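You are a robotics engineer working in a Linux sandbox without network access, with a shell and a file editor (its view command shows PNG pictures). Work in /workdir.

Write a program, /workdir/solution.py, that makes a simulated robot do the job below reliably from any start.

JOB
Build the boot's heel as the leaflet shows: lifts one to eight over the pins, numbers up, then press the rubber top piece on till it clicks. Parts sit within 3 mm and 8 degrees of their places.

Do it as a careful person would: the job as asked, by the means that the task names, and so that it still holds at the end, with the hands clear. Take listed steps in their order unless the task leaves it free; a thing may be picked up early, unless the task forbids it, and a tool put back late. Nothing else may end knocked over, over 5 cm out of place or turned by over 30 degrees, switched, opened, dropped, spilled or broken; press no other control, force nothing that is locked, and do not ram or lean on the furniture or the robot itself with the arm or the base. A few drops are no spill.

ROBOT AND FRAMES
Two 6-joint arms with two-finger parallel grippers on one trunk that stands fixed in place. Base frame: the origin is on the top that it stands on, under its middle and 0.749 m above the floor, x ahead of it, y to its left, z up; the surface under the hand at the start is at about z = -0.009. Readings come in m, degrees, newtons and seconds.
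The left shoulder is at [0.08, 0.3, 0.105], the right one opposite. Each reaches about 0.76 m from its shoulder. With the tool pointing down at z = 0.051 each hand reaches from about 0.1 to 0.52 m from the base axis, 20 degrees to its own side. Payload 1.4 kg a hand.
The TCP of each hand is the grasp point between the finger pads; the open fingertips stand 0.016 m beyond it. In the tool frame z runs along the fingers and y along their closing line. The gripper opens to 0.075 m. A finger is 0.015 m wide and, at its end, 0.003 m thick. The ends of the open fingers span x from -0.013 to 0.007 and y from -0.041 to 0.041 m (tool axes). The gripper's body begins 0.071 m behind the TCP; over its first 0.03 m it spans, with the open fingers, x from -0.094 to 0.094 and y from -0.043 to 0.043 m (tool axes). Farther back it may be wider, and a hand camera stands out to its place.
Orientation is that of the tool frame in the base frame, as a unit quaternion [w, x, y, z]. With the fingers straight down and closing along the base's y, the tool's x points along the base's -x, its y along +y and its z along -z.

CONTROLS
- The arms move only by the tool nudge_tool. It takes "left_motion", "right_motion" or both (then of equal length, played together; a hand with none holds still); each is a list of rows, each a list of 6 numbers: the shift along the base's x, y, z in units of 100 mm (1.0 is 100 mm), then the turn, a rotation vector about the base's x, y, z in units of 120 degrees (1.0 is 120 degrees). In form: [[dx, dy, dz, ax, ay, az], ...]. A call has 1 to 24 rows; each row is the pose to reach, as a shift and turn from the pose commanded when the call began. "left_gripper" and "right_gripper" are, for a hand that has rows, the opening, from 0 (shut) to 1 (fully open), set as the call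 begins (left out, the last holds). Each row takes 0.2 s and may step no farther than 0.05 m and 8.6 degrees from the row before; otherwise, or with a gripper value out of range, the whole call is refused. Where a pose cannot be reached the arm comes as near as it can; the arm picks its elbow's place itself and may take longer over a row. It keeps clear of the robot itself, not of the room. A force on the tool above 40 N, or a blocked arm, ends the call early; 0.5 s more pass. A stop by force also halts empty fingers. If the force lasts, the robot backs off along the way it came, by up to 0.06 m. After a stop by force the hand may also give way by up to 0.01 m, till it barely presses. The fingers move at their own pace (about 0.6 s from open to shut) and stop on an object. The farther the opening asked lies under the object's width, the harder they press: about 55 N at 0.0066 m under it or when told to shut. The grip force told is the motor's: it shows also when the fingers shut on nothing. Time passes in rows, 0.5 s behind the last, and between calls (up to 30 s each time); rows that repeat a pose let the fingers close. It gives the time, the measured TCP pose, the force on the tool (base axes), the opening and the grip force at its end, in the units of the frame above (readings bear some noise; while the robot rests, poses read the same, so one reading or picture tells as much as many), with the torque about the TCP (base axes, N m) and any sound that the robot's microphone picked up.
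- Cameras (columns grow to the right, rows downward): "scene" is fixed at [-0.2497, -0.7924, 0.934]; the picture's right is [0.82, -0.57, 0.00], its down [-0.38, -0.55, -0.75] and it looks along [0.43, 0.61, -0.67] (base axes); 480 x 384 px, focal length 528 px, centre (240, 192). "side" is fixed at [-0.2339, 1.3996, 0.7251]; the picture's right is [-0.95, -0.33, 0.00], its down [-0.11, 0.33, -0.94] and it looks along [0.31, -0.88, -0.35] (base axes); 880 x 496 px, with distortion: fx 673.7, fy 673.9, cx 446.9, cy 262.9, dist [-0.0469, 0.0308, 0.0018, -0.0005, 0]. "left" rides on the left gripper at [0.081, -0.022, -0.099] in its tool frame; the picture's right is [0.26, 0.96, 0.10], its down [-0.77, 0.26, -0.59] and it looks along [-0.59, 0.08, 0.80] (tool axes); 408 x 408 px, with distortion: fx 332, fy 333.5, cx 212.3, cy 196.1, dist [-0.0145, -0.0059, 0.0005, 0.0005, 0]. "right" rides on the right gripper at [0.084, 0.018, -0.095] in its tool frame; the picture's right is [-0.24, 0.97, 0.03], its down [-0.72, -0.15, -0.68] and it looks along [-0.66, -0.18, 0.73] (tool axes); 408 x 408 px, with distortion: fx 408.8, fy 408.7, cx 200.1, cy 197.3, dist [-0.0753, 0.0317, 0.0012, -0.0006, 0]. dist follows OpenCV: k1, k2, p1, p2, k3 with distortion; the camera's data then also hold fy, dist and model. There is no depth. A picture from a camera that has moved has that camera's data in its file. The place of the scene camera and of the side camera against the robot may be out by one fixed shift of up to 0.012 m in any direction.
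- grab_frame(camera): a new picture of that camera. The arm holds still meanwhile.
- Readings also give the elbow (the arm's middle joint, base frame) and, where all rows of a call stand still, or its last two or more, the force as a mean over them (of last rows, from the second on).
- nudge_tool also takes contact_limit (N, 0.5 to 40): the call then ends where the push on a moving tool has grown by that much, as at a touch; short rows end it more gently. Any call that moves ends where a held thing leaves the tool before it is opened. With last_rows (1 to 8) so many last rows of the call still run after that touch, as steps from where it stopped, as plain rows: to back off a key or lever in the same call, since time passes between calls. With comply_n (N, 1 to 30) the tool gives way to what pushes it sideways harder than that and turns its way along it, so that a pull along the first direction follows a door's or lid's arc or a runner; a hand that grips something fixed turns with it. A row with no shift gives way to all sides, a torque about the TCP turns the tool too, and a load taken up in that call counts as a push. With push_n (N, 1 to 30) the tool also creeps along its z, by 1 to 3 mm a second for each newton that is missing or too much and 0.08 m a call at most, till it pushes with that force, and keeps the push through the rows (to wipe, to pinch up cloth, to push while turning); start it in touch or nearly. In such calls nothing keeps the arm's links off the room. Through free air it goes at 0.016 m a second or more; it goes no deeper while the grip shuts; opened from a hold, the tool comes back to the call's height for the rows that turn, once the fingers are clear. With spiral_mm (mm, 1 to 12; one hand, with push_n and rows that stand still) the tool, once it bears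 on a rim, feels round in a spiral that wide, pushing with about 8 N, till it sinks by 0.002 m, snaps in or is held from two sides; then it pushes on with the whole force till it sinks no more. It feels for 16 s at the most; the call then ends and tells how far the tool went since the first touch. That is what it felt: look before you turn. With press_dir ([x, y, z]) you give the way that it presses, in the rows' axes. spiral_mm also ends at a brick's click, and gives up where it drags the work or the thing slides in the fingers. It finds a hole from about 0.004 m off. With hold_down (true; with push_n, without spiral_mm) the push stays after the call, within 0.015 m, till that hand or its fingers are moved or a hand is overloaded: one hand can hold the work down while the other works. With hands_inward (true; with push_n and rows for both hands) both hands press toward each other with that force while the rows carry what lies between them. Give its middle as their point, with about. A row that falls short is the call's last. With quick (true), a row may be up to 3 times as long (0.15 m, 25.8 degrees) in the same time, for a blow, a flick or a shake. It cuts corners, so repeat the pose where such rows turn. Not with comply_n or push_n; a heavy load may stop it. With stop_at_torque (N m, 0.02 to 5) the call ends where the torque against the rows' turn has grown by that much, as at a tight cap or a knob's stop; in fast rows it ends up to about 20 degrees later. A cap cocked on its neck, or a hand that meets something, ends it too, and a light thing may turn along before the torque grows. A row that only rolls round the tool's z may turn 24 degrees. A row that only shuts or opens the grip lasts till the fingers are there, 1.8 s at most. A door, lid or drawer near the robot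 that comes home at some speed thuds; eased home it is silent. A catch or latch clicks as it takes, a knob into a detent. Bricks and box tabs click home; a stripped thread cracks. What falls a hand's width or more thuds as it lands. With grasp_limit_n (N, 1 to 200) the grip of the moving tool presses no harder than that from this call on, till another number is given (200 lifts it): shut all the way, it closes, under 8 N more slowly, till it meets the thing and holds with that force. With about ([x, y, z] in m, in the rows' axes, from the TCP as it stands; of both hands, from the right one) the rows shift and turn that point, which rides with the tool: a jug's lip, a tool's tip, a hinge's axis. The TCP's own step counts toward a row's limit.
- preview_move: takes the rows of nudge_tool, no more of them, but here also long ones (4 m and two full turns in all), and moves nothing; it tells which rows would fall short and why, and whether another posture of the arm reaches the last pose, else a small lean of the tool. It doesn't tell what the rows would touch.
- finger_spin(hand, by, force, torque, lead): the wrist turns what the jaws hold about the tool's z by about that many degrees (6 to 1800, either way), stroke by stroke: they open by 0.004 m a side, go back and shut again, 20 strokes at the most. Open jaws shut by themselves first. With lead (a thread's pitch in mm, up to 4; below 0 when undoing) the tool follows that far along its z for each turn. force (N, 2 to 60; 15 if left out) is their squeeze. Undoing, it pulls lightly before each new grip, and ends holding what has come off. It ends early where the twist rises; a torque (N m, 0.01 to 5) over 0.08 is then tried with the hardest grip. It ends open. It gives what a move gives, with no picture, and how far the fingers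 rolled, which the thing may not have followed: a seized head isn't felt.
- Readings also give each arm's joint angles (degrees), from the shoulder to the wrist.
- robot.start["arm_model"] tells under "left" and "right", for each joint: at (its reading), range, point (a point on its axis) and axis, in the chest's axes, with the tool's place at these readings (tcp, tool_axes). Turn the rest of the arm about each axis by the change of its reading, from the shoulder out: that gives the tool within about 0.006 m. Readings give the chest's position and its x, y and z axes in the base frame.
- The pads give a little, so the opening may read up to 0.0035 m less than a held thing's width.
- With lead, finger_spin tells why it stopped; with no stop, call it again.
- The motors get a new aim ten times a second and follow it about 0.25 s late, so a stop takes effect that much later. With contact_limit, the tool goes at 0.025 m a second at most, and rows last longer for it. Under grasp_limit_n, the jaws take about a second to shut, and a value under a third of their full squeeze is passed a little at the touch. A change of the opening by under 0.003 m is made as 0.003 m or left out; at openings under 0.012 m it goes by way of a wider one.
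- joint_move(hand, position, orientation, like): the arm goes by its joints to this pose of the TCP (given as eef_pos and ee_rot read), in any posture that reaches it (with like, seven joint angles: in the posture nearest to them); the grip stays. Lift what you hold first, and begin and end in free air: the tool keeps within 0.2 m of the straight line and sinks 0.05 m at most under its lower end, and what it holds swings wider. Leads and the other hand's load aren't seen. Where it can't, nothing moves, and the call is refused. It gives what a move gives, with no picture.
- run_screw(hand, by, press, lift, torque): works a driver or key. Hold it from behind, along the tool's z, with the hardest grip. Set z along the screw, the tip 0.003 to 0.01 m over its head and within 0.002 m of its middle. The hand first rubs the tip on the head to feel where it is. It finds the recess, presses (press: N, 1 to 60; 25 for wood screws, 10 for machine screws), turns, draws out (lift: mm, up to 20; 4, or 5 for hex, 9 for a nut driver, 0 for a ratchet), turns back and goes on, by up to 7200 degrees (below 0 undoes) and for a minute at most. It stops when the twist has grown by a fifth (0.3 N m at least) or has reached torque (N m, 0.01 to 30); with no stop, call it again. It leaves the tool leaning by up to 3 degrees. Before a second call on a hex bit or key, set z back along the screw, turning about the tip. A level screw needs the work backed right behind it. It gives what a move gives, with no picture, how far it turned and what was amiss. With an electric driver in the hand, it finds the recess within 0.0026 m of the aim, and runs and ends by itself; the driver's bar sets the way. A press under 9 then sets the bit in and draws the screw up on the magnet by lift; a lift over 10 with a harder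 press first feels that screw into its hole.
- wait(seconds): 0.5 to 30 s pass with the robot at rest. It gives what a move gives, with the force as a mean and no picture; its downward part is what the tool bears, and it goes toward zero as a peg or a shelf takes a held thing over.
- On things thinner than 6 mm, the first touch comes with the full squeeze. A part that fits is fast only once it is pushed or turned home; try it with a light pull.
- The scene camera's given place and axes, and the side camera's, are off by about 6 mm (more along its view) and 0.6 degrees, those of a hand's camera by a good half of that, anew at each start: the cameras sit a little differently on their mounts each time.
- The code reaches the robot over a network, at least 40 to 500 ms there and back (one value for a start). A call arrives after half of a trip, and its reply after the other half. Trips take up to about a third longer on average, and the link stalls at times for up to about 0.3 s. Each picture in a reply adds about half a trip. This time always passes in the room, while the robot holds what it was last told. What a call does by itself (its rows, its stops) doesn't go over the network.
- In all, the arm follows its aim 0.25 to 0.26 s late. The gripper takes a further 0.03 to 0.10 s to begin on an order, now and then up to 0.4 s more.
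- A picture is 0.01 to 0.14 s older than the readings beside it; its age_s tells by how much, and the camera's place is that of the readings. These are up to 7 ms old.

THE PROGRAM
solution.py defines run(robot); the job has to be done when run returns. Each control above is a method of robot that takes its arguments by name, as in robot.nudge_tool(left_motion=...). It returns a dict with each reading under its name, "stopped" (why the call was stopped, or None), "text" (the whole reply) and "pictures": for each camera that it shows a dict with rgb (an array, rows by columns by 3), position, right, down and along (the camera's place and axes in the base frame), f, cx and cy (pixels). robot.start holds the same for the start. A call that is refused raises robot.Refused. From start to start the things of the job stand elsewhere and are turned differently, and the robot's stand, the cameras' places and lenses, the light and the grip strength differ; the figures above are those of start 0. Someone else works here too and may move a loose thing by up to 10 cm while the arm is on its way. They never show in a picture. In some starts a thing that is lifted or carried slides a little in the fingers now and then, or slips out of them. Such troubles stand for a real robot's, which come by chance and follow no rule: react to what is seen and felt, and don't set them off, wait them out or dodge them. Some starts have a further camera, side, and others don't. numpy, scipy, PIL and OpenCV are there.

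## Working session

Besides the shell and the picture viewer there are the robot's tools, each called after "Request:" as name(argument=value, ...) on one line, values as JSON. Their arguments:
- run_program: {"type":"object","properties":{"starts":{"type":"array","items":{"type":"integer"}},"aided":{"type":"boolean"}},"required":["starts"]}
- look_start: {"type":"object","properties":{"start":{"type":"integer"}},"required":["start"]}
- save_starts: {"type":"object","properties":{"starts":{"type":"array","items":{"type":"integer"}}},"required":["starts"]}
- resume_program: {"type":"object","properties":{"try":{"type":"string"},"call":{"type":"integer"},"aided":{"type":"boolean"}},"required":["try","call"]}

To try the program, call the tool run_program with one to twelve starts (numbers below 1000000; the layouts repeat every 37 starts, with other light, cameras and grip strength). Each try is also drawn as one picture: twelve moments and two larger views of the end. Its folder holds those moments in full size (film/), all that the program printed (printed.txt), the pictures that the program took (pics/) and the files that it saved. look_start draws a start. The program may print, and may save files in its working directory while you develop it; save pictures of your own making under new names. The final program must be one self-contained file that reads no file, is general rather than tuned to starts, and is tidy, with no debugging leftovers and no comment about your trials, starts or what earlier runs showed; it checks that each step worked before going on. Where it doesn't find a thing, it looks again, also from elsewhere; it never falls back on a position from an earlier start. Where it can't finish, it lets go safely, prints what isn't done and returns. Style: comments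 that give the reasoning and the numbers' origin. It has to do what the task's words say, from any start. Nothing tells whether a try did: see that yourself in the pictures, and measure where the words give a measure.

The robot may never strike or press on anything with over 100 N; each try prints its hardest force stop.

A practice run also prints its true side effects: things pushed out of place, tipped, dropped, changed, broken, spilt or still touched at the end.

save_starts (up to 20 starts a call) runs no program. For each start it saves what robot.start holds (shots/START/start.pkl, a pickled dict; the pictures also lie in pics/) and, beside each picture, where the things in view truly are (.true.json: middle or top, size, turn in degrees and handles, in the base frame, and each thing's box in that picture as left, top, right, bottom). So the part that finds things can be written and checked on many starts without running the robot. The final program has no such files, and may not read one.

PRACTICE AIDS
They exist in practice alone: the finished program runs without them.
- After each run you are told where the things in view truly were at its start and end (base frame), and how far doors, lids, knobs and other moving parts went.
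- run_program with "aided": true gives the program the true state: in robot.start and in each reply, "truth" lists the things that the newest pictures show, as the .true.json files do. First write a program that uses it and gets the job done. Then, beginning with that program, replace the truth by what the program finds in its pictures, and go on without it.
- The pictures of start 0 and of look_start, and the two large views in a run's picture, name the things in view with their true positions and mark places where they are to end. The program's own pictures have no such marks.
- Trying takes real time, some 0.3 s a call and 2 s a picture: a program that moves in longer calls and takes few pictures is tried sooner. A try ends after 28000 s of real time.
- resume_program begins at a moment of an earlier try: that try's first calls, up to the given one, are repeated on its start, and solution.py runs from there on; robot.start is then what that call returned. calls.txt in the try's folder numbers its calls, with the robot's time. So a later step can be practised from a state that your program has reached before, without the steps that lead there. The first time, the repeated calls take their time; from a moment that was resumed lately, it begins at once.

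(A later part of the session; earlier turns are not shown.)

```bash
cd /workdir && ls dev dev/src runs | head -100 && cat dev/src/a_base.py
```

```text
dev:
ba.py
e1.py
e2.py
e3.py
kin.py
logw.py
means.pkl
mont.py
off1.py
src
util.py

dev/src:
a_base.py
b_see.py
c_map.py

runs:
002_start1
004_start0
005_start0
005_start2
005_start4
007_start0
007_start14
007_start20
007_start21
007_start26
007_start28
007_start3
007_start7
008_start36
008_start9
"""Stack a boot's heel: lifts one to eight over the two pins, then the rubber top piece.

The arms are soft and their readings are off by millimetres and degrees, so the program
  1. sweeps both hand cameras over the bench and finds the parts, the boot and the leaflet,
  2. fits the arms' errors and the things' places together to all that it has seen (Map),
  3. takes each part by its edges, measures how it sits in the fingers, threads it on the pins
     and looks whether it lies home before it takes the next.
Lengths are in metres and angles in radians unless a name or a comment says otherwise.
"""
import itertools

import cv2
import numpy as np
from scipy import ndimage
from scipy.spatial.transform import Rotation

MM, DEG = 1e-3, np.pi / 180
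UP = np.array([0.0, 0.0, 1.0])
HANDS = ("left", "right")

# The kit at its middle size, measured in rectified hand-camera pictures. It comes larger or
# smaller as a whole; Map fits that factor. A part's frame lies in its top face midway between
# the holes, with x toward the flat edge. The heel's frame lies likewise on the bare sole.
TOP = 9                                   # the top piece goes on like a ninth lift
HOLES = np.array([[-10.575, 0, 0], [10.575, 0, 0]]) * MM
HOLE_RADIUS = 2.8 * MM
FLAT_EDGE = 22.3 * MM                     # the same on all parts
LIFT_THICK, TOP_THICK = 6.0 * MM, 8.3 * MM
RIB_HEIGHT = 16.5 * MM                    # of the boards' ribs over the bench
SEAT_HEIGHT = 130 * MM                    # of the sole at the pins, over the bench
PIN_LENGTH, PIN_RADIUS = 53 * MM, 2.1 * MM

# The printed numbers, one character a millimetre, with the flat edge to the right.
NUMBERS = """
....+++... .......... ..++##+... .....+++.. .++++++++. .......... .++++++++. ..........
..+###+... ..+####+.. .+######+. .....###.. .########. ...+##++.. +########+ ..+####+..
.+####+... .+##++##+. +###++###. ....+###.. .###+++++. ..##++##+. +########+ .+#+++##+.
.##+##+... .##+..+##. +##+..###. ...+#+##.. .##+...... .+#+..+++. .....+###. .##...+##.
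.+..##+... ......+##. ......###. ...#++##.. .##++++... .##....... .....+##+. .##...+##.
....##+... ......+#+. ...++###+. ..+#..##.. +#######.. .##++++... ....+##+.. .+#+..+#+.
....##+... .....+##+. ...+###+.. .+#+..##.. +########. .##++###+. ....+##+.. ..+####+..
....##+... ....+##+.. ...+####+. .#+...##.. .+#+++###+ .##++++##. ...+##+... .+##++##..
....##+... ...+##+... ......+##. +#++++##+. ......+##+ .##+...##. ...+##+... .##...+##.
....##+... ..+#+..... +++...+##+ +########+ .++...+##+ .##....##. ..+###.... +##....##.
...+##+... .+##...... +##+.+###. .+++++##++ +##+..+##+ .+#+..+##. ..+##+.... +##....##.
.########+ .###+++++. .########. ......##.. +########. .+##++##+. ..+##+.... .##++++#+.
+########+ +########+ ..#####+.. ......++.. ++#####+.. ..+####+.. ..+##+.... ..+####+..
.++++++++. ..++...+.. .......... .......... ...++++... ....++.... ...++..... ..........
"""

# The hand in its tool frame, from the fingers' silhouettes; y counts outward from a pad.
FINGER_TIP = np.array([6.0, 1.0, 15.0]) * MM     # the corner that a hand camera sees as the tip
FINGER_HULL = np.array([[6, 0, 15], [6, 3, 15], [-7, 0, 15], [10, 0, 5], [10, 4, 5],
                        [24, 0, -52], [24, 30, -52], [-48, 0, -52]]) * MM
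GRIPPER_FRONT = np.array([[-60, -90, -56], [-60, 90, -56], [40, 90, -66], [40, -90, -66]]) * MM


class Trouble(Exception):
    """A step did not work out; the text says how."""


def part_size(number):
    """Length, width and thickness: each part is a little smaller than the one before."""
    return np.array([(57.25 - 1.63 * (number - 1)) * MM, (54.97 - 2.04 * (number - 1)) * MM,
                     TOP_THICK if number == TOP else LIFT_THICK])


def part_outline(number, count=60):
    """Evenly spaced points and tangents round a part's top face: half an ellipse, two
    sides that close in by 0.75 mm, and the flat edge. The face ends 0.35 mm inside the width."""
    length, width, _ = part_size(number)
    half, waist = width / 2 - 0.35 * MM, -1.5 * MM
    turn = np.linspace(0, np.pi, 40)
    back = np.c_[waist - (length - FLAT_EDGE + waist) * np.sin(turn), half * np.cos(turn)]
    end = half - 0.75 * MM
    ring = np.vstack([back, [FLAT_EDGE - MM, -end], [FLAT_EDGE, MM - end], [FLAT_EDGE, end - MM],
                      [FLAT_EDGE - MM, end], back[:1]])
    run = np.r_[0, np.cumsum(norm(np.diff(ring, axis=0)))]
    spots = (np.arange(count) + 0.5) / count * run[-1]
    points, ahead = (np.c_[np.interp(s, run, ring[:, 0]), np.interp(s, run, ring[:, 1]), 0 * s]
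                     for s in (spots, spots + 0.1 * MM))
    return points, unit(ahead - points)


# ---------------------------------------------------------------------------------- geometry

def norm(vectors):
    return np.linalg.norm(vectors, axis=-1)


def unit(vectors):
    return vectors / (norm(vectors)[..., None] + 1e-12)


def rot(vector):
    return cv2.Rodrigues(np.asarray(vector, float))[0]


def rotvec(matrix):
    return Rotation.from_matrix(matrix).as_rotvec()


def pose(rotation=np.eye(3), place=(0, 0, 0)):
    frame = np.eye(4)
    frame[:3, :3], frame[:3, 3] = rotation, place
    return frame


def flat_pose(place, yaw=0.0):
    return pose(rot(UP * yaw), place)


def yaw_of(frame):
    return np.arctan2(frame[1, 0], frame[0, 0])


def tilt_of(frame):
    return np.arccos(np.clip(frame[2, 2], -1, 1))


def inv(frame):
    return pose(frame[:3, :3].T, -frame[:3, :3].T @ frame[:3, 3])


def apply(frame, points):
    return np.asarray(points) @ frame[:3, :3].T + frame[:3, 3]


def nudged(frame, change):
    """The frame shifted by change[:3] and turned about its own origin by change[3:]."""
    return pose(rot(change[3:]) @ frame[:3, :3], frame[:3, 3] + change[:3])


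def change_to(goal, frame):
    """The change for which nudged(frame, change) is the goal."""
    return np.r_[goal[:3, 3] - frame[:3, 3], rotvec(goal[:3, :3] @ frame[:3, :3].T)]


def raised(frame, height):
    return pose(frame[:3, :3], frame[:3, 3] + UP * height)


def grid(half_x, half_y, step):
    """Points of the plane z = 0, laid out like a picture taken from above."""
    nx, ny = round(half_x / step), round(half_y / step)
    x, y = np.meshgrid(np.arange(-nx, nx + 1) * step, np.arange(ny, -ny - 1, -1) * step)
    return np.dstack([x, y, 0 * x])


def circle(radius, count):
    turn = np.arange(count) * 2 * np.pi / count
    return radius * np.c_[np.cos(turn), np.sin(turn), 0 * turn]


def blur(image, sigma):
    return cv2.GaussianBlur(np.asarray(image, np.float32), (0, 0), sigma)


def peaks(score, spacing, least):
    """Indices of the local maxima above `least`, best first."""
    found = np.argwhere((score == ndimage.maximum_filter(score, spacing)) & (score > least))
    return [tuple(index) for index in found[np.argsort(-score[tuple(found.T)])]]


def read_tool(reply, hand):
    w, x, y, z = reply[hand + "_ee_rot"]
    return pose(Rotation.from_quat([x, y, z, w]).as_matrix(), reply[hand + "_eef_pos"])


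def camera_pose(picture):
    axes = np.array([picture["right"], picture["down"], picture["along"]], float).T
    u, _, vt = np.linalg.svd(axes)
    return pose(u @ vt, picture["position"])


class Chain:
    """One arm's kinematics as its motors read them."""

    REAL = [0, 1, 3, 4, 5, 6]             # the model's third joint is a dummy

    def __init__(self, start, hand):
        model = start["arm_model"][hand]
        chest = pose(np.array(start["chest axes"]).T, start["chest position"])
        self.hand = hand
        self.at = np.radians(model["at"])[self.REAL]
        self.low, self.high = np.radians(model["range"])[self.REAL].T
        self.points = apply(chest, np.array(model["point"])[self.REAL])
        self.axes = unit(np.array(model["axis"])[self.REAL] @ chest[:3, :3].T)
        self.tool = read_tool(start, hand)
        self.mount = inv(self.tool) @ camera_pose(start["pictures"][hand])

    def links(self, q):
        """The tool's frame, and each joint's point and axis."""
        frame, points, axes = np.eye(4), [], []
        for point, axis, turn in zip(self.points, self.axes, q - self.at):
            points.append(apply(frame, point))
            axes.append(frame[:3, :3] @ axis)
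            turned = rot(axis * turn)
            frame = frame @ pose(turned, point - turned @ point)
        return frame @ self.tool, np.array(points), np.array(axes)

    def fk(self, q):
        return self.links(q)[0]

    def jacobian(self, q, point=None):
        tool, points, axes = self.links(q)
        point = tool[:3, 3] if point is None else point
        return np.vstack([np.cross(axes, point - points).T, axes.T])

    def ik(self, goal, q):
        """The joint angles near q for this tool frame, or None where they are out of range."""
        for _ in range(25):
            tool, points, axes = self.links(q)
            miss = change_to(goal, tool)
            if np.abs(miss).max() < 2e-5:
                return q
            jac = np.vstack([np.cross(axes, tool[:3, 3] - points).T, axes.T])
            step = np.linalg.solve(jac.T @ jac + 1e-5 * np.eye(6), jac.T @ miss)
            q = q + step * min(1, 0.5 / np.abs(step).max())
        return None
```

```bash
cd /workdir && cat dev/src/b_see.py
```

```text
# ---------------------------------------------------------------------------------- pictures

class View:
    """One hand-camera picture. `pose` is the best guess at where the camera truly was."""

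    def __init__(self, picture, arm, q, lag, width):
        self.rgb = np.asarray(picture["rgb"], np.uint8)
        self.focal = np.array([picture["f"], picture.get("fy", picture["f"])])
        self.centre = np.array([picture["cx"], picture["cy"]]) - 0.5
        self.dist = np.asarray(picture.get("dist", np.zeros(5)), float)
        self.pose = camera_pose(picture)
        self.arm, self.lag, self.width = arm, lag, width
        self.q = arm.ik(self.pose @ inv(arm.mount), q)    # finer than the rounded joint readings
        self.free = np.ones(self.rgb.shape[:2], np.uint8)
        self.sightings = []

    def project(self, points, camera=None):
        local = apply(inv(self.pose if camera is None else camera), points)
        x, y = np.moveaxis(local[..., :2] / np.maximum(local[..., 2:], 0.005), -1, 0)
        k1, k2, p1, p2, k3 = self.dist
        r2 = np.minimum(x * x + y * y, 1.0)               # the lens model ends with the picture
        gain = 1 + r2 * (k1 + r2 * (k2 + r2 * k3)) + 2 * np.clip(p1 * y + p2 * x, -0.01, 0.01)
        return np.stack([x * gain + p2 * r2, y * gain + p1 * r2], -1) * self.focal + self.centre

    def sample(self, pixels, image=None):
        image = np.asarray(self.rgb if image is None else image, np.float32)
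        flat = np.clip(pixels.reshape(-1, 2), -9, 9999).astype(np.float32)
        rows = np.resize(flat, (len(flat) // 256 + 1, 256, 2))      # remap wants a picture's shape
        values = cv2.remap(image, rows, None, cv2.INTER_LINEAR)
        return values.reshape(-1, *image.shape[2:])[:len(flat)].reshape(
            *pixels.shape[:-1], *image.shape[2:])

    def shows(self, pixels):
        return self.sample(pixels, self.free) > 0.99

    def hide(self, points, camera=None, rim=3):
        """Leave out of account what lies behind the convex hull of these points."""
        hull = cv2.convexHull(self.project(points, camera).round().astype(np.int32))
        cv2.fillConvexPoly(self.free, hull, 0)
        cv2.polylines(self.free, [hull], True, 0, 2 * rim)

    def hide_hand(self, mount):
        self.free[:] = 0
        self.free[2:-2, 2:-2] = 1
        self.hide(GRIPPER_FRONT, mount)
        for side in (-1, 1):
            self.hide((FINGER_HULL + [0, self.width / 2, 0]) * [1, side, 1], mount)

    def warmth(self):
        """Red against green: below 0 on the green or blue mat, near 0 on grey things and well
        above it on leather and wood. The grey fingers tell the camera's colour cast."""
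        red, green, _ = np.moveaxis(blur(self.rgb, 0.8), -1, 0)
        return (red - green) / (red + green + 20)


class Sighting:
    """Points of a thing (in its frame, at middle size) seen at pixels, along given directions."""

    def __init__(self, points, pixels, normals, sigma):
        self.points, self.pixels, self.normals = points, pixels, normals
        self.sigma = np.broadcast_to(sigma, len(points))

    def __add__(self, other):
        return Sighting(*(np.concatenate([vars(self)[key], vars(other)[key]])
                          for key in ("points", "pixels", "normals", "sigma")))

    def misfit(self, view, frame, scale, camera=None):
        """Residuals in sigmas, their gradients by the points' places, and those places."""
        places = apply(frame, self.points * scale)
        probes = places + np.vstack([np.zeros(3), 1e-5 * np.eye(3)])[:, None]
        miss = ((view.project(probes, camera) - self.pixels) * self.normals).sum(-1) / self.sigma
        return miss[0], (miss[1:] - miss[0]).T / 1e-5, places


def spot_sighting(points, pixels, sigma):
    return Sighting(np.repeat(points, 2, 0), np.repeat(pixels, 2, 0),
                    np.tile(np.eye(2), (len(points), 1)), sigma)


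def by_change(gradient, places, origin):
    """Gradients by the points' places, turned into gradients by a change of their frame."""
    return np.c_[gradient, np.cross(places - origin, gradient)]


def find_fingertips(views):
    """The fingers stand still in the picture while the mat passes behind them."""
    view = views[0]
    mat = np.percentile([v.rgb[..., 1] - v.rgb[..., 0].astype(np.float32) for v in views], 80, 0)
    low, high = np.percentile(mat, [8, 70])
    labels = ndimage.label(mat < low + 0.45 * (high - low))[0]
    tips, pixels = [], []
    for side in (-1, 1):
        tip = (FINGER_TIP + [0, view.width / 2, 0]) * [1, side, 1]
        end, root = view.project([tip, tip - [0.015, 0, 0.03]], view.arm.mount)
        label = labels[tuple(np.clip(root[::-1].astype(int), 0, np.array(mat.shape) - 1))]
        finger = np.argwhere(labels == label)[:, ::-1]
        finger = finger[norm(finger - end) < 60]
        if label and len(finger):
            along = unit(end - root)
            reach = finger @ along
            apex = finger[reach > reach.max() - 1.5].mean(0)
            if norm(apex - end) < 45 and apex.min() > 3 and apex[0] < mat.shape[1] - 4:
                tips.append(tip)
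                pixels.append(apex + along * (reach.max() - apex @ along + 0.3))
    return spot_sighting(np.reshape(tips, (-1, 3)), np.reshape(pixels, (-1, 2)), 0.8)


def centre_hole(view, frame, place):
    """The middle of the dark round hole near this place in the frame's plane, or None."""
    spots = grid(4.4 * MM, 4.4 * MM, 0.2 * MM)
    radius = norm(spots)
    for _ in range(3):
        pixels = view.project(place + spots @ frame[:3, :3].T)
        red = view.sample(pixels, view.rgb[..., 0])
        dark = np.median(red[radius < 1.8 * MM])
        light = np.median(red[abs(radius - 4 * MM) < 0.4 * MM])
        if dark > 0.8 * light or not view.shows(pixels[radius < 3 * MM]).all():
            return None
        weight = np.clip(0.5 + ((dark + light) / 2 - red) / (0.4 * (light - dark) + 1), 0, 1)
        weight *= radius < 3.8 * MM
        place = place + frame[:3, :3] @ np.tensordot(weight, spots, 2) / weight.sum()
    misshape = abs(weight - (radius < HOLE_RADIUS)).sum() / (radius < HOLE_RADIUS).sum()
    return place if misshape < 0.5 else None


def number_scores(view, frame, scale):
    """How well the face between the holes matches each number: odd ones are printed light on
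    dark leather and even ones dark on light."""
    ink = np.array([[".+#".find(c) / 2 for c in row.replace(" ", "")]
                    for row in NUMBERS.strip().split("\n")], np.float32)
    pixels = view.project(apply(frame, grid(6 * MM, 9 * MM, 0.5 * MM) * scale))
    face = blur(view.sample(pixels, view.rgb[..., 1]), 0.8)
    scores = []
    for index, glyph in enumerate(np.hsplit(ink, 8)):
        glyph = blur(cv2.resize(np.pad(glyph.repeat(4, 0).repeat(4, 1), [(9, 9), (5, 5)]),
                                face.shape[::-1], interpolation=cv2.INTER_AREA), 1.3)
        scores.append((-1) ** index * cv2.matchTemplate(face, glyph, cv2.TM_CCOEFF_NORMED).item())
    return np.array(scores) * (view.shows(pixels).mean() > 0.9)


def find_hole_pairs(view, plane, reach):
    """Pairs of holes within `reach` of the plane's origin, each way round: (frame, scale)."""
    places = apply(plane, grid(reach, reach, 0.8 * MM))
    pixels = view.project(places)
    red = blur(np.log(view.sample(pixels, view.rgb[..., 0]) + 15), 0.7)
    rim = np.min([np.roll(red, step, (0, 1)) for step in circle(5, 12)[:, :2].round().astype(int)],
                 axis=0)
    darker = blur(rim - blur(red, 1.3), 0.9) * view.shows(pixels)
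    holes = [centre_hole(view, plane, places[index]) for index in peaks(darker, 9, 0.1)[:40]]
    for first, second in itertools.permutations([h for h in holes if h is not None], 2):
        scale = norm(second - first) / norm(HOLES[1] - HOLES[0])
        if 0.8 < scale < 1.22:
            ahead, normal = unit(second - first), plane[:3, 2]
            yield pose(np.c_[ahead, np.cross(normal, ahead), normal], (first + second) / 2), scale


def find_lifts(view, plane, reach):
    """The lifts whose numbers show in about this plane: {number: (frame, scale, match)}."""
    found, best = {}, {}
    for frame, scale in find_hole_pairs(view, plane, reach):
        scores = number_scores(view, frame, scale)
        number = int(scores.argmax()) + 1
        if scores.max() > 0.72:
            merit = scores.max() + 0.5 * outline_support(view, frame, scale, number)
            if merit > best.get(number, 0):               # the outline tells an 8's way round
                best[number], found[number] = merit, (frame, scale, scores.max())
    return {number: lift for number, lift in found.items()
            if all(best[number] >= best[other] or norm(lift[0][:3, 3] - rival[0][:3, 3]) > 5 * MM
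                   for other, rival in found.items())}


def edge_profiles(view, frame, scale, points, tangents, reach):
    """Colours across a thing's edges. Gives the edges' pixels and outward normals, the steps
    along the normals (half pixels, to `reach`), the colours and their change at each step."""
    pixels = view.project(apply(frame, points * scale))
    along = unit(view.project(apply(frame, points * scale + tangents * 0.1 * MM)) - pixels)
    normals = along[:, ::-1] * [-1, 1]
    steps = np.arange(-2 * reach, 2 * reach + 1) / 2
    spots = (pixels[:, None, None] + normals[:, None, None] * steps[:, None, None]
             + along[:, None, None] * np.arange(-2, 3)[:, None])
    colours = np.log(view.sample(spots).mean(2) + 12)
    change = norm(ndimage.gaussian_filter1d(colours, 1.4, axis=1, order=1, mode="nearest")) * 2
    return pixels, normals, steps, colours, change * view.shows(spots).all(2)


def outline_support(view, frame, scale, number):
    """The share of a part's outline along which the picture has an edge."""
    pixels, _, _, _, change = edge_profiles(view, frame, scale, *part_outline(number), 3)
    shown = view.shows(pixels)
    return np.minimum(change[shown, 2:-2].max(1, initial=0) / 0.08, 1).sum() / max(shown.sum(), 20)
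```

```bash
cd /workdir && cat dev/src/c_map.py; cat dev/off1.py; cat dev/logw.py; cat dev/util.py; cat dev/mont.py
```

```text
# ---------------------------------------------------------------------------------- the map

class Thing:
    """Something whose frame Map fits. With a height (over the bench, at middle size) it is
    taken to lie level there, give or take `leeway`."""

    def __init__(self, frame, height=None, leeway=0.3 * MM):
        self.frame, self.height, self.leeway = frame, height, leeway


class Map:
    """A least-squares fit of both arms' errors, the kit's size, the bench's height and the
    things' frames to all sightings so far."""

    # An arm's errors: how large each may be, and what it is on average. Both come from fitting
    # camera poses that were measured on the lifts' holes.
    SPREAD = np.r_[np.array([1, 1, 1, 2.5, 2.5, 2.5]) * DEG,          # the joints' zeros
                   np.array([0.01, 0.4, 0.5, 0.7, 0.7, 0.01]) * DEG,  # sag per lever of the hand
                   np.full(6, 0.08 * DEG),                            # backlash
                   np.full(12, 0.5 * DEG),                            # eccentric encoders
                   np.full(3, 4 * MM), np.full(3, 0.3 * DEG),         # the camera on the hand
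                   np.full(3, 8 * MM), np.full(3, 0.3 * DEG)]         # the arm on the bench
    USUAL = np.r_[np.zeros(12), np.array([0.17, 0.05, 0.02, 0.06, 0.02, 0.06]) * DEG, np.zeros(24)]
    JITTER = np.array([0.08, 0.04, 0.04, 0.06, 0.06, 0.06]) * DEG     # what that model leaves over
    SIZE = len(SPREAD)

    def __init__(self):
        self.errors = {hand: self.USUAL.copy() for hand in HANDS}
        self.scale, self.bench = 1.0, -5 * MM
        self.views, self.fingertips = [], {}

    def mount(self, arm):
        return nudged(arm.mount, self.errors[arm.hand][30:36])

    @staticmethod
    def joint_terms(arm, q, lag):
        """The matrix that turns an arm's first 30 errors into errors of its joint angles."""
        hand = apply(arm.fk(q), [-0.03, 0, -0.1])
        lever = -arm.jacobian(q, hand)[2] / [1, 0.3, 0.3, 0.1, 0.1, 0.1]
        lever[2] -= 0.9                   # the elbow's usual load counts as part of its zero
        swing = q - np.radians([0, 0, 90, 75, 90, 0])
        terms = np.ones(6), lever, np.clip(lag / (0.4 * DEG), -1, 1), np.sin(swing), np.cos(swing) - 1
        return np.hstack([np.diag(term) for term in terms])

    def true_tool(self, arm, q, lag=np.zeros(6), terms=None):
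        errors = self.errors[arm.hand]
        terms = self.joint_terms(arm, q, lag) if terms is None else terms
        foot = pose(place=arm.points[0])
        return nudged(foot, errors[36:]) @ inv(foot) @ arm.fk(q + terms @ errors[:30])

    def add(self, view):
        view.terms = self.joint_terms(view.arm, view.q, view.lag)
        view.jacobian = view.arm.jacobian(view.q, view.pose[:3, 3])
        view.jitter = np.zeros(6)
        self.place(view)
        view.hide_hand(self.mount(view.arm))
        self.views.append(view)

    def place(self, view):
        view.tool = self.true_tool(view.arm, view.q + view.jitter, terms=view.terms)
        view.pose = view.tool @ self.mount(view.arm)

    def fit(self, rounds=3, tolerance=3.0):
        """Gauss-Newton; residuals beyond `tolerance` sigmas count less and less."""
        views = [view for view in self.views if view.sightings]
        things = list(dict.fromkeys(thing for view in views for thing, _ in view.sightings))
        first = {"left": 2, "right": 2 + self.SIZE}
        first.update({thing: 2 + 2 * self.SIZE + 6 * i for i, thing in enumerate(things)})
        count = 2 + 2 * self.SIZE + 6 * len(things)
        for _ in range(rounds):
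            rows = self.prior_rows(things, first, count)
            normal, jitters = rows.T @ rows, []
            for view in views:
                rows, own = self.view_rows(view, first, count, tolerance)
                jitters.append(np.linalg.solve(own.T @ own, own.T @ rows))
                normal += rows.T @ (rows - own @ jitters[-1])     # the view's jitter drops out
            step = np.r_[-np.linalg.solve(normal[:-1, :-1], normal[:-1, -1]), 1]
            self.scale, self.bench = self.scale + step[0], self.bench + step[1]
            for hand in HANDS:
                self.errors[hand] += step[first[hand]:][:self.SIZE]
            for thing in things:
                thing.frame = nudged(thing.frame, step[first[thing]:][:6])
            for view, jitter in zip(views, jitters):
                view.jitter -= jitter @ step
                self.place(view)
        for view in self.views:
            if not view.sightings:
                self.place(view)

    def prior_rows(self, things, first, count):
        """What is known beforehand, as rows of gradients with the residual in the last column."""
        rows = np.c_[np.eye(count), np.zeros(count)]
        rows[0, -1], rows[1, -1] = self.scale - 1, self.bench + 5 * MM
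        spread = np.r_[0.03, 8 * MM, self.SPREAD, self.SPREAD,
                       np.tile([0.05, 0.05, 0.05, 1, 1, 1], len(things))]
        tips = []
        for hand in HANDS:
            rows[first[hand]:first[hand] + self.SIZE, -1] = self.errors[hand] - self.USUAL
        for hand, (view, sighting) in self.fingertips.items():
            mount = self.mount(view.arm)
            miss, gradient, places = sighting.misfit(view, np.eye(4), 1, mount)
            tips.append(np.c_[np.zeros((len(miss), count)), miss])
            tips[-1][:, first[hand] + 30:][:, :6] = -by_change(gradient, places, mount[:3, 3])
        for thing in things:
            if thing.height is not None:
                z = first[thing] + 2
                rows[z, :2] = -thing.height, -1
                rows[z, -1] = thing.frame[2, 3] - self.bench - thing.height * self.scale
                rows[z + 1:z + 3, -1] = np.cross(UP, thing.frame[:3, 2])[:2]
                spread[z:z + 3] = thing.leeway, 0.1 * DEG, 0.1 * DEG
        return np.vstack([rows / spread[:, None]] + tips)

    def view_rows(self, view, first, count, tolerance):
        """A view's rows as in prior_rows, and their gradients by its own joint jitter."""
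        arm, camera = view.arm, view.pose[:3, 3]
        rows = [np.c_[np.zeros((6, count)), view.jitter / self.JITTER]]
        own = [np.diag(1 / self.JITTER)]
        for thing, sighting in view.sightings:
            miss, gradient, places = sighting.misfit(view, thing.frame, self.scale)
            weight = (1 + (miss / tolerance) ** 2) ** -0.5
            miss, gradient = miss * weight, gradient * weight[:, None]
            by_camera = -by_change(gradient, places, camera)
            own.append(by_camera @ view.jacobian)
            block = np.c_[np.zeros((len(miss), count)), miss]
            block[:, 0] = (gradient * (places - thing.frame[:3, 3])).sum(1) / self.scale
            block[:, first[thing]:][:, :6] = by_change(gradient, places, thing.frame[:3, 3])
            block[:, first[arm.hand]:][:, :self.SIZE] = np.c_[
                own[-1] @ view.terms, by_camera @ np.kron(np.eye(2), view.tool[:3, :3]),
                -by_change(gradient, places, arm.points[0])]
            rows.append(block)
        return np.vstack(rows), np.vstack(own)


import sys,time,json
exec(''.join(open(f'/workdir/dev/src/{n}.py').read() for n in('a_base','b_see','c_map')))
from util import *
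def build(runs,verbose=True):
    M=Map(); arms=None; things={}; t0=time.time(); sc=[]
    for run in runs:
        log=load(run); st=log[0][2]; arms=arms or {h:Chain(st,h) for h in HANDS}; V={h:[] for h in HANDS}
        for n,a,r in log:
            if n=='nudge_tool': last=r
            if n=='note' and a[0]=='cmd': cmd=a
            if n=='grab_frame' and a['camera'] in HANDS:
                h=a['camera']; q=np.radians(last[h+'_joint angles'])[Chain.REAL]
                V[h].append(View(r['pictures'][h],arms[h],q,q-cmd[3],last[h+'_width']))
        if not M.fingertips:
            for h in HANDS: M.fingertips[h]=(V[h][0],find_fingertips(V[h]))
            M.fit()
        for h in HANDS:
            for v in V[h]:
                M.add(v); z=M.bench+RIB_HEIGHT+LIFT_THICK; c=v.pose[:3,3]+v.pose[:3,2]*(z-v.pose[2,3])/v.pose[2,2]
                for k,(f,s,m) in find_lifts(v,flat_pose(c),0.3).items():
                    t=things.setdefault(k,Thing(f,RIB_HEIGHT+LIFT_THICK)); sc.append((m,outline_support(v,f,s,k),outline_support(v,f@flat_pose([0,0,0],np.pi),s,k),np.sort(number_scores(v,f,s))[-2]))
                    d=change_to(f,t.frame)
                    if norm(d[:3])>0.07 or abs(d[5])>0.3: print('odd',k,d,sc[-1]); continue
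                    v.sightings.append((t,spot_sighting(HOLES,v.project(apply(f,HOLES*s)),0.12)))
        t1=time.time(); M.fit(4,1000); M.fit(3)
    if verbose:
        res=np.concatenate([s.misfit(v,t.frame,M.scale)[0] for v in M.views for t,s in v.sightings])*0.12
        s=int(runs[0].split('start')[-1]); T=json.load(open(f'/workdir/shots/{s}/pics/000_scene.true.json'))['things']; L=[t for t in T if t['name']=='heel lift']
        ts=sum(sum(t['size'][:2]) for t in L)/sum(part_size(k)[:2].sum() for k in range(1,9))
        e=np.array([apply(things[k].frame,[(FLAT_EDGE-part_size(k)[0]/2)*ts,0,-0.003])-L[k-1]['centre'] for k in things])*1000
        print(s,'n',[sum(t is things.get(k) for v in M.views for t,_ in v.sightings) for k in range(1,9)],'res %.2f %.2f'%(res.std(),abs(res).max()),'scale %.3f/%.3f'%(M.scale,ts),'err',e.mean(0),e.std(0),'t %.1f %.1f'%(t1-t0,time.time()-t1),np.min(sc,0)[:2],np.max(sc,0)[2:])
        print('   jitter',np.degrees([v.jitter for v in M.views if v.sightings]).std(0),'tips',[M.fingertips[h][1].misfit(M.fingertips[h][0],np.eye(4),1,M.mount(arms[h]))[0].round(1) for h in HANDS])
    return M,arms,things
if __name__=='__main__':
    for s in(0,3,7,14,20,21,26,28):
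        M,arms,things=build([f'/workdir/runs/007_start{s}']); pickle.dump((M,arms,things),open(f'/tmp/map{s}.pkl','wb'))
        if s==0: M0=M
    M,arms,things=build(['/workdir/runs/007_start0','/workdir/runs/005_start0'])
    for h in HANDS:
        for m in(M0,M): e=m.errors[h]; print(h,np.degrees(e[:30]).round(1),e[30:33]*1000,np.degrees(e[33:36]),e[36:39]*1000,np.degrees(e[39:]))
    M.fingertips={}; M.fit(); print([M.errors[h][30:33]*1000 for h in HANDS])

import pickle as _pk, time as _tm
class Logged:
    def __init__(s, robot):
        s._r=robot; s.start=robot.start; s.Refused=robot.Refused; s.log=[('start',{},s._strip(robot.start))]
    def _strip(s,r):
        r=dict(r); r['pictures']={c:{k:v for k,v in p.items() if k!='rgb'} for c,p in r.get('pictures',{}).items()}; return r
    def __getattr__(s,n):
        f=getattr(s._r,n)
        def g(**k):
            try: r=f(**k)
            except s.Refused as e:
                s.log.append((n,k,'refused: '+str(e))); raise
            s.log.append((n,k,s._strip(r))); return r
        return g
    def note(s,*a): s.log.append(('note',a,None))
    def save(s): _pk.dump(s.log,open('log.pkl','wb'))
def run(robot):
    r=Logged(robot)
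    try: main(r)
    finally: r.save()
import pickle,glob,cv2,numpy as np,os,re
np.set_printoptions(precision=2,suppress=True,linewidth=170)
def load(run,pics=True):
    log=pickle.load(open(f'{run}/log.pkl','rb'))
    fs=sorted(glob.glob(f'{run}/pics/*.png'),key=lambda f:int(os.path.basename(f).split('_')[0]))
    later=[f for f in fs if not os.path.basename(f).startswith('000_')]; k=0
    for n,a,r in log:
        if isinstance(r,dict):
            for c,p in r['pictures'].items():
                if n=='start': f=f'{run}/pics/000_{c}.png'
                else:
                    f=later[k] if k<len(later) else None; k+=1
                p['file']=f
                if pics and f: p['rgb']=cv2.imread(f)[...,::-1].copy()
    return log
def tile(ims,cols,out=None):
    h=max(i.shape[0] for i in ims); w=max(i.shape[1] for i in ims); rows=(len(ims)+cols-1)//cols
    M=np.zeros((rows*h,cols*w,3),np.uint8)
    for k,i in enumerate(ims):
        if i.ndim==2: i=np.dstack([i]*3)
        M[k//cols*h:k//cols*h+i.shape[0],k%cols*w:k%cols*w+i.shape[1]]=np.clip(i,0,255)
    if out: cv2.imwrite(out,M[...,::-1])
    return M
import sys,cv2,numpy as np,os
# usage: mont.py out cols scale [rot] files...
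out,cols,sc=sys.argv[1],int(sys.argv[2]),float(sys.argv[3]); fs=sys.argv[4:]
rot=fs[0]=='rot'
if rot: fs=fs[1:]
ims=[]
for f in fs:
    im=cv2.imread(f)
    if rot: im=im[::-1,::-1].copy()
    im=cv2.resize(im,None,fx=sc,fy=sc,interpolation=cv2.INTER_CUBIC if sc>1 else cv2.INTER_AREA)
    cv2.putText(im,os.path.basename(f)[:-4],(3,12),0,0.45,(0,255,255),1); ims.append(im)
h=max(i.shape[0] for i in ims); w=max(i.shape[1] for i in ims)
rows=(len(ims)+cols-1)//cols
M=np.zeros((rows*h,cols*w,3),np.uint8)
for k,i in enumerate(ims): M[k//cols*h:k//cols*h+i.shape[0],k%cols*w:k%cols*w+i.shape[1]]=i
cv2.imwrite(out,M)
```

View /workdir/start0/pics/000_scene.png

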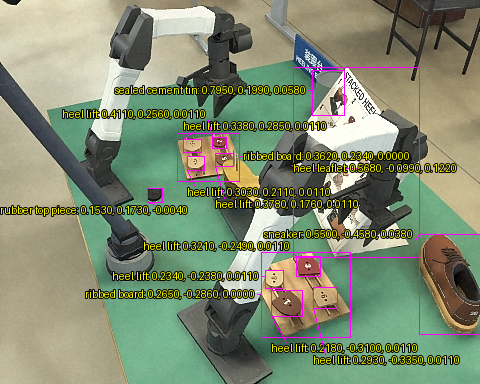

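```bash
cd /workdir && cat dev/e2.py; cat dev/kin.py; ls runs/004_start0/pics | head -80; ls runs/007_start0/pics | grep png | tr '\n' ' '; cat shots/0/pics/000_scene.true.json | head -60; ls /tmp/map*
```

```text
def main(robot):
    st=robot.start
    A={}
    for h in('left','right'):
        ch=Chain(st,h); A[h]=dict(ch=ch,q=ch.at.copy(),cmd=ch.tool.copy())
    def send(h,Q):
        a=A[h]; P=[a['ch'].fk(q) for q in Q]
        for i in range(0,len(P),24):
            cmd=a['cmd']
            rows=[list(np.r_[(p[:3,3]-cmd[:3,3])*10,rotvec(p[:3,:3]@cmd[:3,:3].T)/np.radians(120)]) for p in P[i:i+24]]
            r=robot.nudge_tool(**{h+'_motion':rows}); a['cmd']=P[i:i+24][-1]
            if r['stopped']: print(r['stopped'])
        a['q']=Q[-1]; robot.note('cmd',h,a['cmd'],a['q'])
    def go(h,q2):
        q=A[h]['q']; n=int(np.abs(q2-q).sum()/0.14)+1
        send(h,[q+(q2-q)*(i+1)/n for i in range(n)]+[q2])
    def post(h,az,side):
        m=1 if h=='left' else -1
        return np.radians([az,-25,92,85,90-side*38,side*112])
    for h in A:
        ch=A[h]['ch']; T=ch.tool.copy(); T[2,3]+=0.12; T[:3,:3]=rot(-ch.axes[1]*0.4)@T[:3,:3]
        go(h,ch.ik(T)); go(h,post(h,-70,1))
    for h in A:
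        for az in range(-70,93,27): go(h,post(h,az,1)); robot.grab_frame(camera=h)
        for az in range(115,-50,-27): go(h,post(h,az,-1)); robot.grab_frame(camera=h)
    robot.grab_frame(camera='scene'); robot.grab_frame(camera='side')
    if abs(st['pictures']['scene']['position'][0]+0.24)<0.02:
        h='left'; q0=np.radians([-50,15,60,75,100,30]); go(h,q0); robot.note('stairs')
        for d in list(np.arange(1,25))+list(np.arange(23,-10,-1)): send(h,[q0+np.radians(0.1*d)*np.array([1,1,-1,1,1,1])])
        robot.note('dither')
        for k in range(6):
            go(h,q0+np.random.randn(6)*0.05)
            send(h,[q0+np.radians(1.2*(1-i/23))*(-1)**i*np.array([0.7,1,-1,1,1,1]) for i in range(24)])
import numpy as np
import cv2
from scipy.spatial.transform import Rotation

UP = np.array([0.0, 0.0, 1.0])
DOWN_TOOL = np.diag([-1.0, 1.0, -1.0])

def rot(vector):
    return cv2.Rodrigues(np.asarray(vector, float))[0]

def rotvec(matrix):
    return Rotation.from_matrix(matrix).as_rotvec()

def pose(rotation=np.eye(3), place=(0, 0, 0)):
    out = np.eye(4)
    out[:3, :3], out[:3, 3] = rotation, place
    return out

def inv(frame):
    return pose(frame[:3, :3].T, -frame[:3, :3].T @ frame[:3, 3])

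def apply(frame, points):
    return np.asarray(points) @ frame[:3, :3].T + frame[:3, 3]

def unit(v):
    return v / np.linalg.norm(v, axis=-1, keepdims=True)

REAL = [0, 1, 3, 4, 5, 6]

class Chain:
    def __init__(self, start, hand):
        model = start["arm_model"][hand]
        chest = pose(np.array(start["chest axes"]).T, start["chest position"])
        self.at = np.radians(model["at"])[REAL]
        self.low, self.high = np.radians(model["range"])[REAL].T
        self.points = apply(chest, np.array(model["point"])[REAL])
        self.axes = unit(np.array(model["axis"])[REAL] @ chest[:3, :3].T)
        self.tool = read_tool(start, hand)

    def links(self, q):
        frame, out = np.eye(4), []
        for point, axis, turn in zip(self.points, self.axes, q - self.at):
            r = rot(axis * turn)
            frame = frame @ pose(r, point - r @ point)
            out.append(frame)
        return out

    def fk(self, q):
        return self.links(q)[-1] @ self.tool

    def jacobian(self, q):
        links = np.array(self.links(q))
        tool = links[-1] @ self.tool
        axes = np.einsum("nij,nj->ni", links[:, :3, :3], self.axes)
        points = np.einsum("nij,nj->ni", links[:, :3, :3], self.points) + links[:, :3, 3]
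        return tool, np.vstack([np.cross(axes, tool[:3, 3] - points).T, axes.T])

    def ik(self, goal, seed=None):
        q = self.at.copy() if seed is None else seed.copy()
        for _ in range(60):
            tool, jac = self.jacobian(q)
            miss = np.r_[goal[:3, 3] - tool[:3, 3], rotvec(goal[:3, :3] @ tool[:3, :3].T)]
            if np.abs(miss).max() < 2e-5:
                return q
            step = np.linalg.solve(jac.T @ jac + 1e-5 * np.eye(6), jac.T @ miss)
            q = np.clip(q + step * min(1, 0.4 / np.abs(step).max()), self.low, self.high)
        return None

    def slack(self, q):
        return np.degrees(np.minimum(q - self.low, self.high - q))

def read_tool(reply, hand):
    w, x, y, z = reply[hand + "_ee_rot"]
    return pose(Rotation.from_quat([x, y, z, w]).as_matrix(), reply[hand + "_eef_pos"])

def read_joints(reply, hand):
    return np.radians(reply[hand + "_joint angles"])[REAL]

def camera_pose(p):
    u, _, vt = np.linalg.svd(np.array([p["right"], p["down"], p["along"]], float).T)
    return pose(u @ vt, p["position"])
000_left.json
000_left.png
000_right.json
000_right.png
000_scene.json
000_scene.png
000_side.json
000_side.png
004_left.json
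004_left.png
006_right.json
006_right.png
009_right.json
009_right.png
012_left.json
012_left.png
015_left.json
015_left.png
017_left.json
017_left.png
019_left.json
019_left.png
020_scene.json
020_scene.png
021_side.json
021_side.png
000_left.png 000_right.png 000_scene.png 000_side.png 010_left.png 013_left.png 015_left.png 018_left.png 020_left.png 022_left.png 025_left.png 029_left.png 032_left.png 034_left.png 036_left.png 039_left.png 041_left.png 044_left.png 046_right.png 048_right.png 051_right.png 053_right.png 055_right.png 058_right.png 060_right.png 064_right.png 067_right.png 069_right.png 071_right.png 074_right.png 076_right.png 079_right.png 080_scene.png 081_side.png {"time_s": 0.0, "things": [{"name": "heel lift", "centre": [0.218, -0.31, 0.011], "size": [0.056, 0.054, 0.006], "yaw": 93.0, "tilt": 0, "foot_top_z": [0.008, 0.014], "box": [271, 290, 302, 316]}, {"name": "heel lift", "centre": [0.338, 0.285, 0.011], "size": [0.055, 0.052, 0.006], "yaw": 59.0, "tilt": 0, "foot_top_z": [0.008, 0.014], "box": [183, 139, 201, 152]}, {"name": "heel lift", "centre": [0.321, -0.249, 0.011], "size": [0.053, 0.05, 0.006], "yaw": -119.0, "tilt": 0, "foot_top_z": [0.008, 0.014], "box": [296, 256, 320, 276]}, {"name": "heel lift", "centre": [0.303, 0.211, 0.011], "size": [0.052, 0.048, 0.006], "yaw": 60.0, "tilt": 0, "foot_top_z": [0.008, 0.014], "box": [187, 156, 204, 170]}, {"name": "heel lift", "centre": [0.378, 0.176, 0.011], "size": [0.05, 0.046, 0.006], "yaw": 69.0, "tilt": 0, "foot_top_z": [0.008, 0.014], "box": [215, 153, 233, 166]}, {"name": "heel lift", "centre": [0.293, -0.335, 0.011], "size": [0.048, 0.044, 0.006], "yaw": -110.0, "tilt": 0, "foot_top_z": [0.008, 0.014], "box": [313, 287, 337, 308]}, {"name": "heel lift", "centre": [0.411, 0.256, 0.011], "size":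 [0.047, 0.042, 0.006], "yaw": 55.0, "tilt": 0, "foot_top_z": [0.008, 0.014], "box": [212, 137, 226, 148]}, {"name": "heel lift", "centre": [0.234, -0.238, 0.011], "size": [0.045, 0.04, 0.006], "yaw": 54.0, "tilt": 0, "foot_top_z": [0.008, 0.014], "box": [265, 270, 283, 288]}, {"name": "rubber top piece", "centre": [0.153, 0.173, -0.004], "size": [0.043, 0.038, 0.009], "yaw": 57.0, "tilt": 0, "foot_top_z": [-0.009, 0.0], "box": [147, 188, 162, 202]}, {"name": "ribbed board", "centre": [0.362, 0.234, 0.0], "size": [0.18, 0.157, 0.017], "yaw": -111.0, "tilt": 0, "foot_top_z": [-0.009, 0.008], "box": [177, 133, 239, 181]}, {"name": "ribbed board", "centre": [0.265, -0.286, 0.0], "size": [0.18, 0.157, 0.017], "yaw": -103.0, "tilt": 0, "foot_top_z": [-0.009, 0.008], "box": [261, 252, 350, 337]}, {"name": "sneaker", "centre": [0.55, -0.458, 0.038], "size": [0.248, 0.093, 0.094], "yaw": 57.0, "tilt": 0, "foot_top_z": [-0.009, 0.085], "box": [419, 234, 480, 334]}, {"name": "heel leaflet", "centre": [0.568, -0.099, 0.122], "size": [0.413, 0.189, 0.261], "yaw": -113.0, "tilt": 0, "foot_top_z": [-0.009, 0.252], "box": [293, 67, 419, 257]}, {"name": "sealed cement tin", "centre": [0.795, 0.199, 0.058], "size": [0.114, 0.114, 0.134], "yaw": 54.0, "tilt": 0, "foot_top_z": [-0.009, 0.126], "box": [312, 70, 344, 115]}]}/tmp/map0.pkl
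/tmp/map14.pkl
/tmp/map20.pkl
/tmp/map21.pkl
/tmp/map26.pkl
/tmp/map28.pkl
/tmp/map3.pkl
/tmp/map7.pkl
```

```bash
cd /workdir && python3 dev/mont.py /tmp/m1.png 7 0.5 rot runs/007_start0/pics/0[1-7]*_{left,right}.png && python3 dev/mont.py /tmp/m2.png 4 1 rot runs/004_start0/pics/00[4-9]*.png runs/004_start0/pics/01*.png
```

```text
(no output)
```

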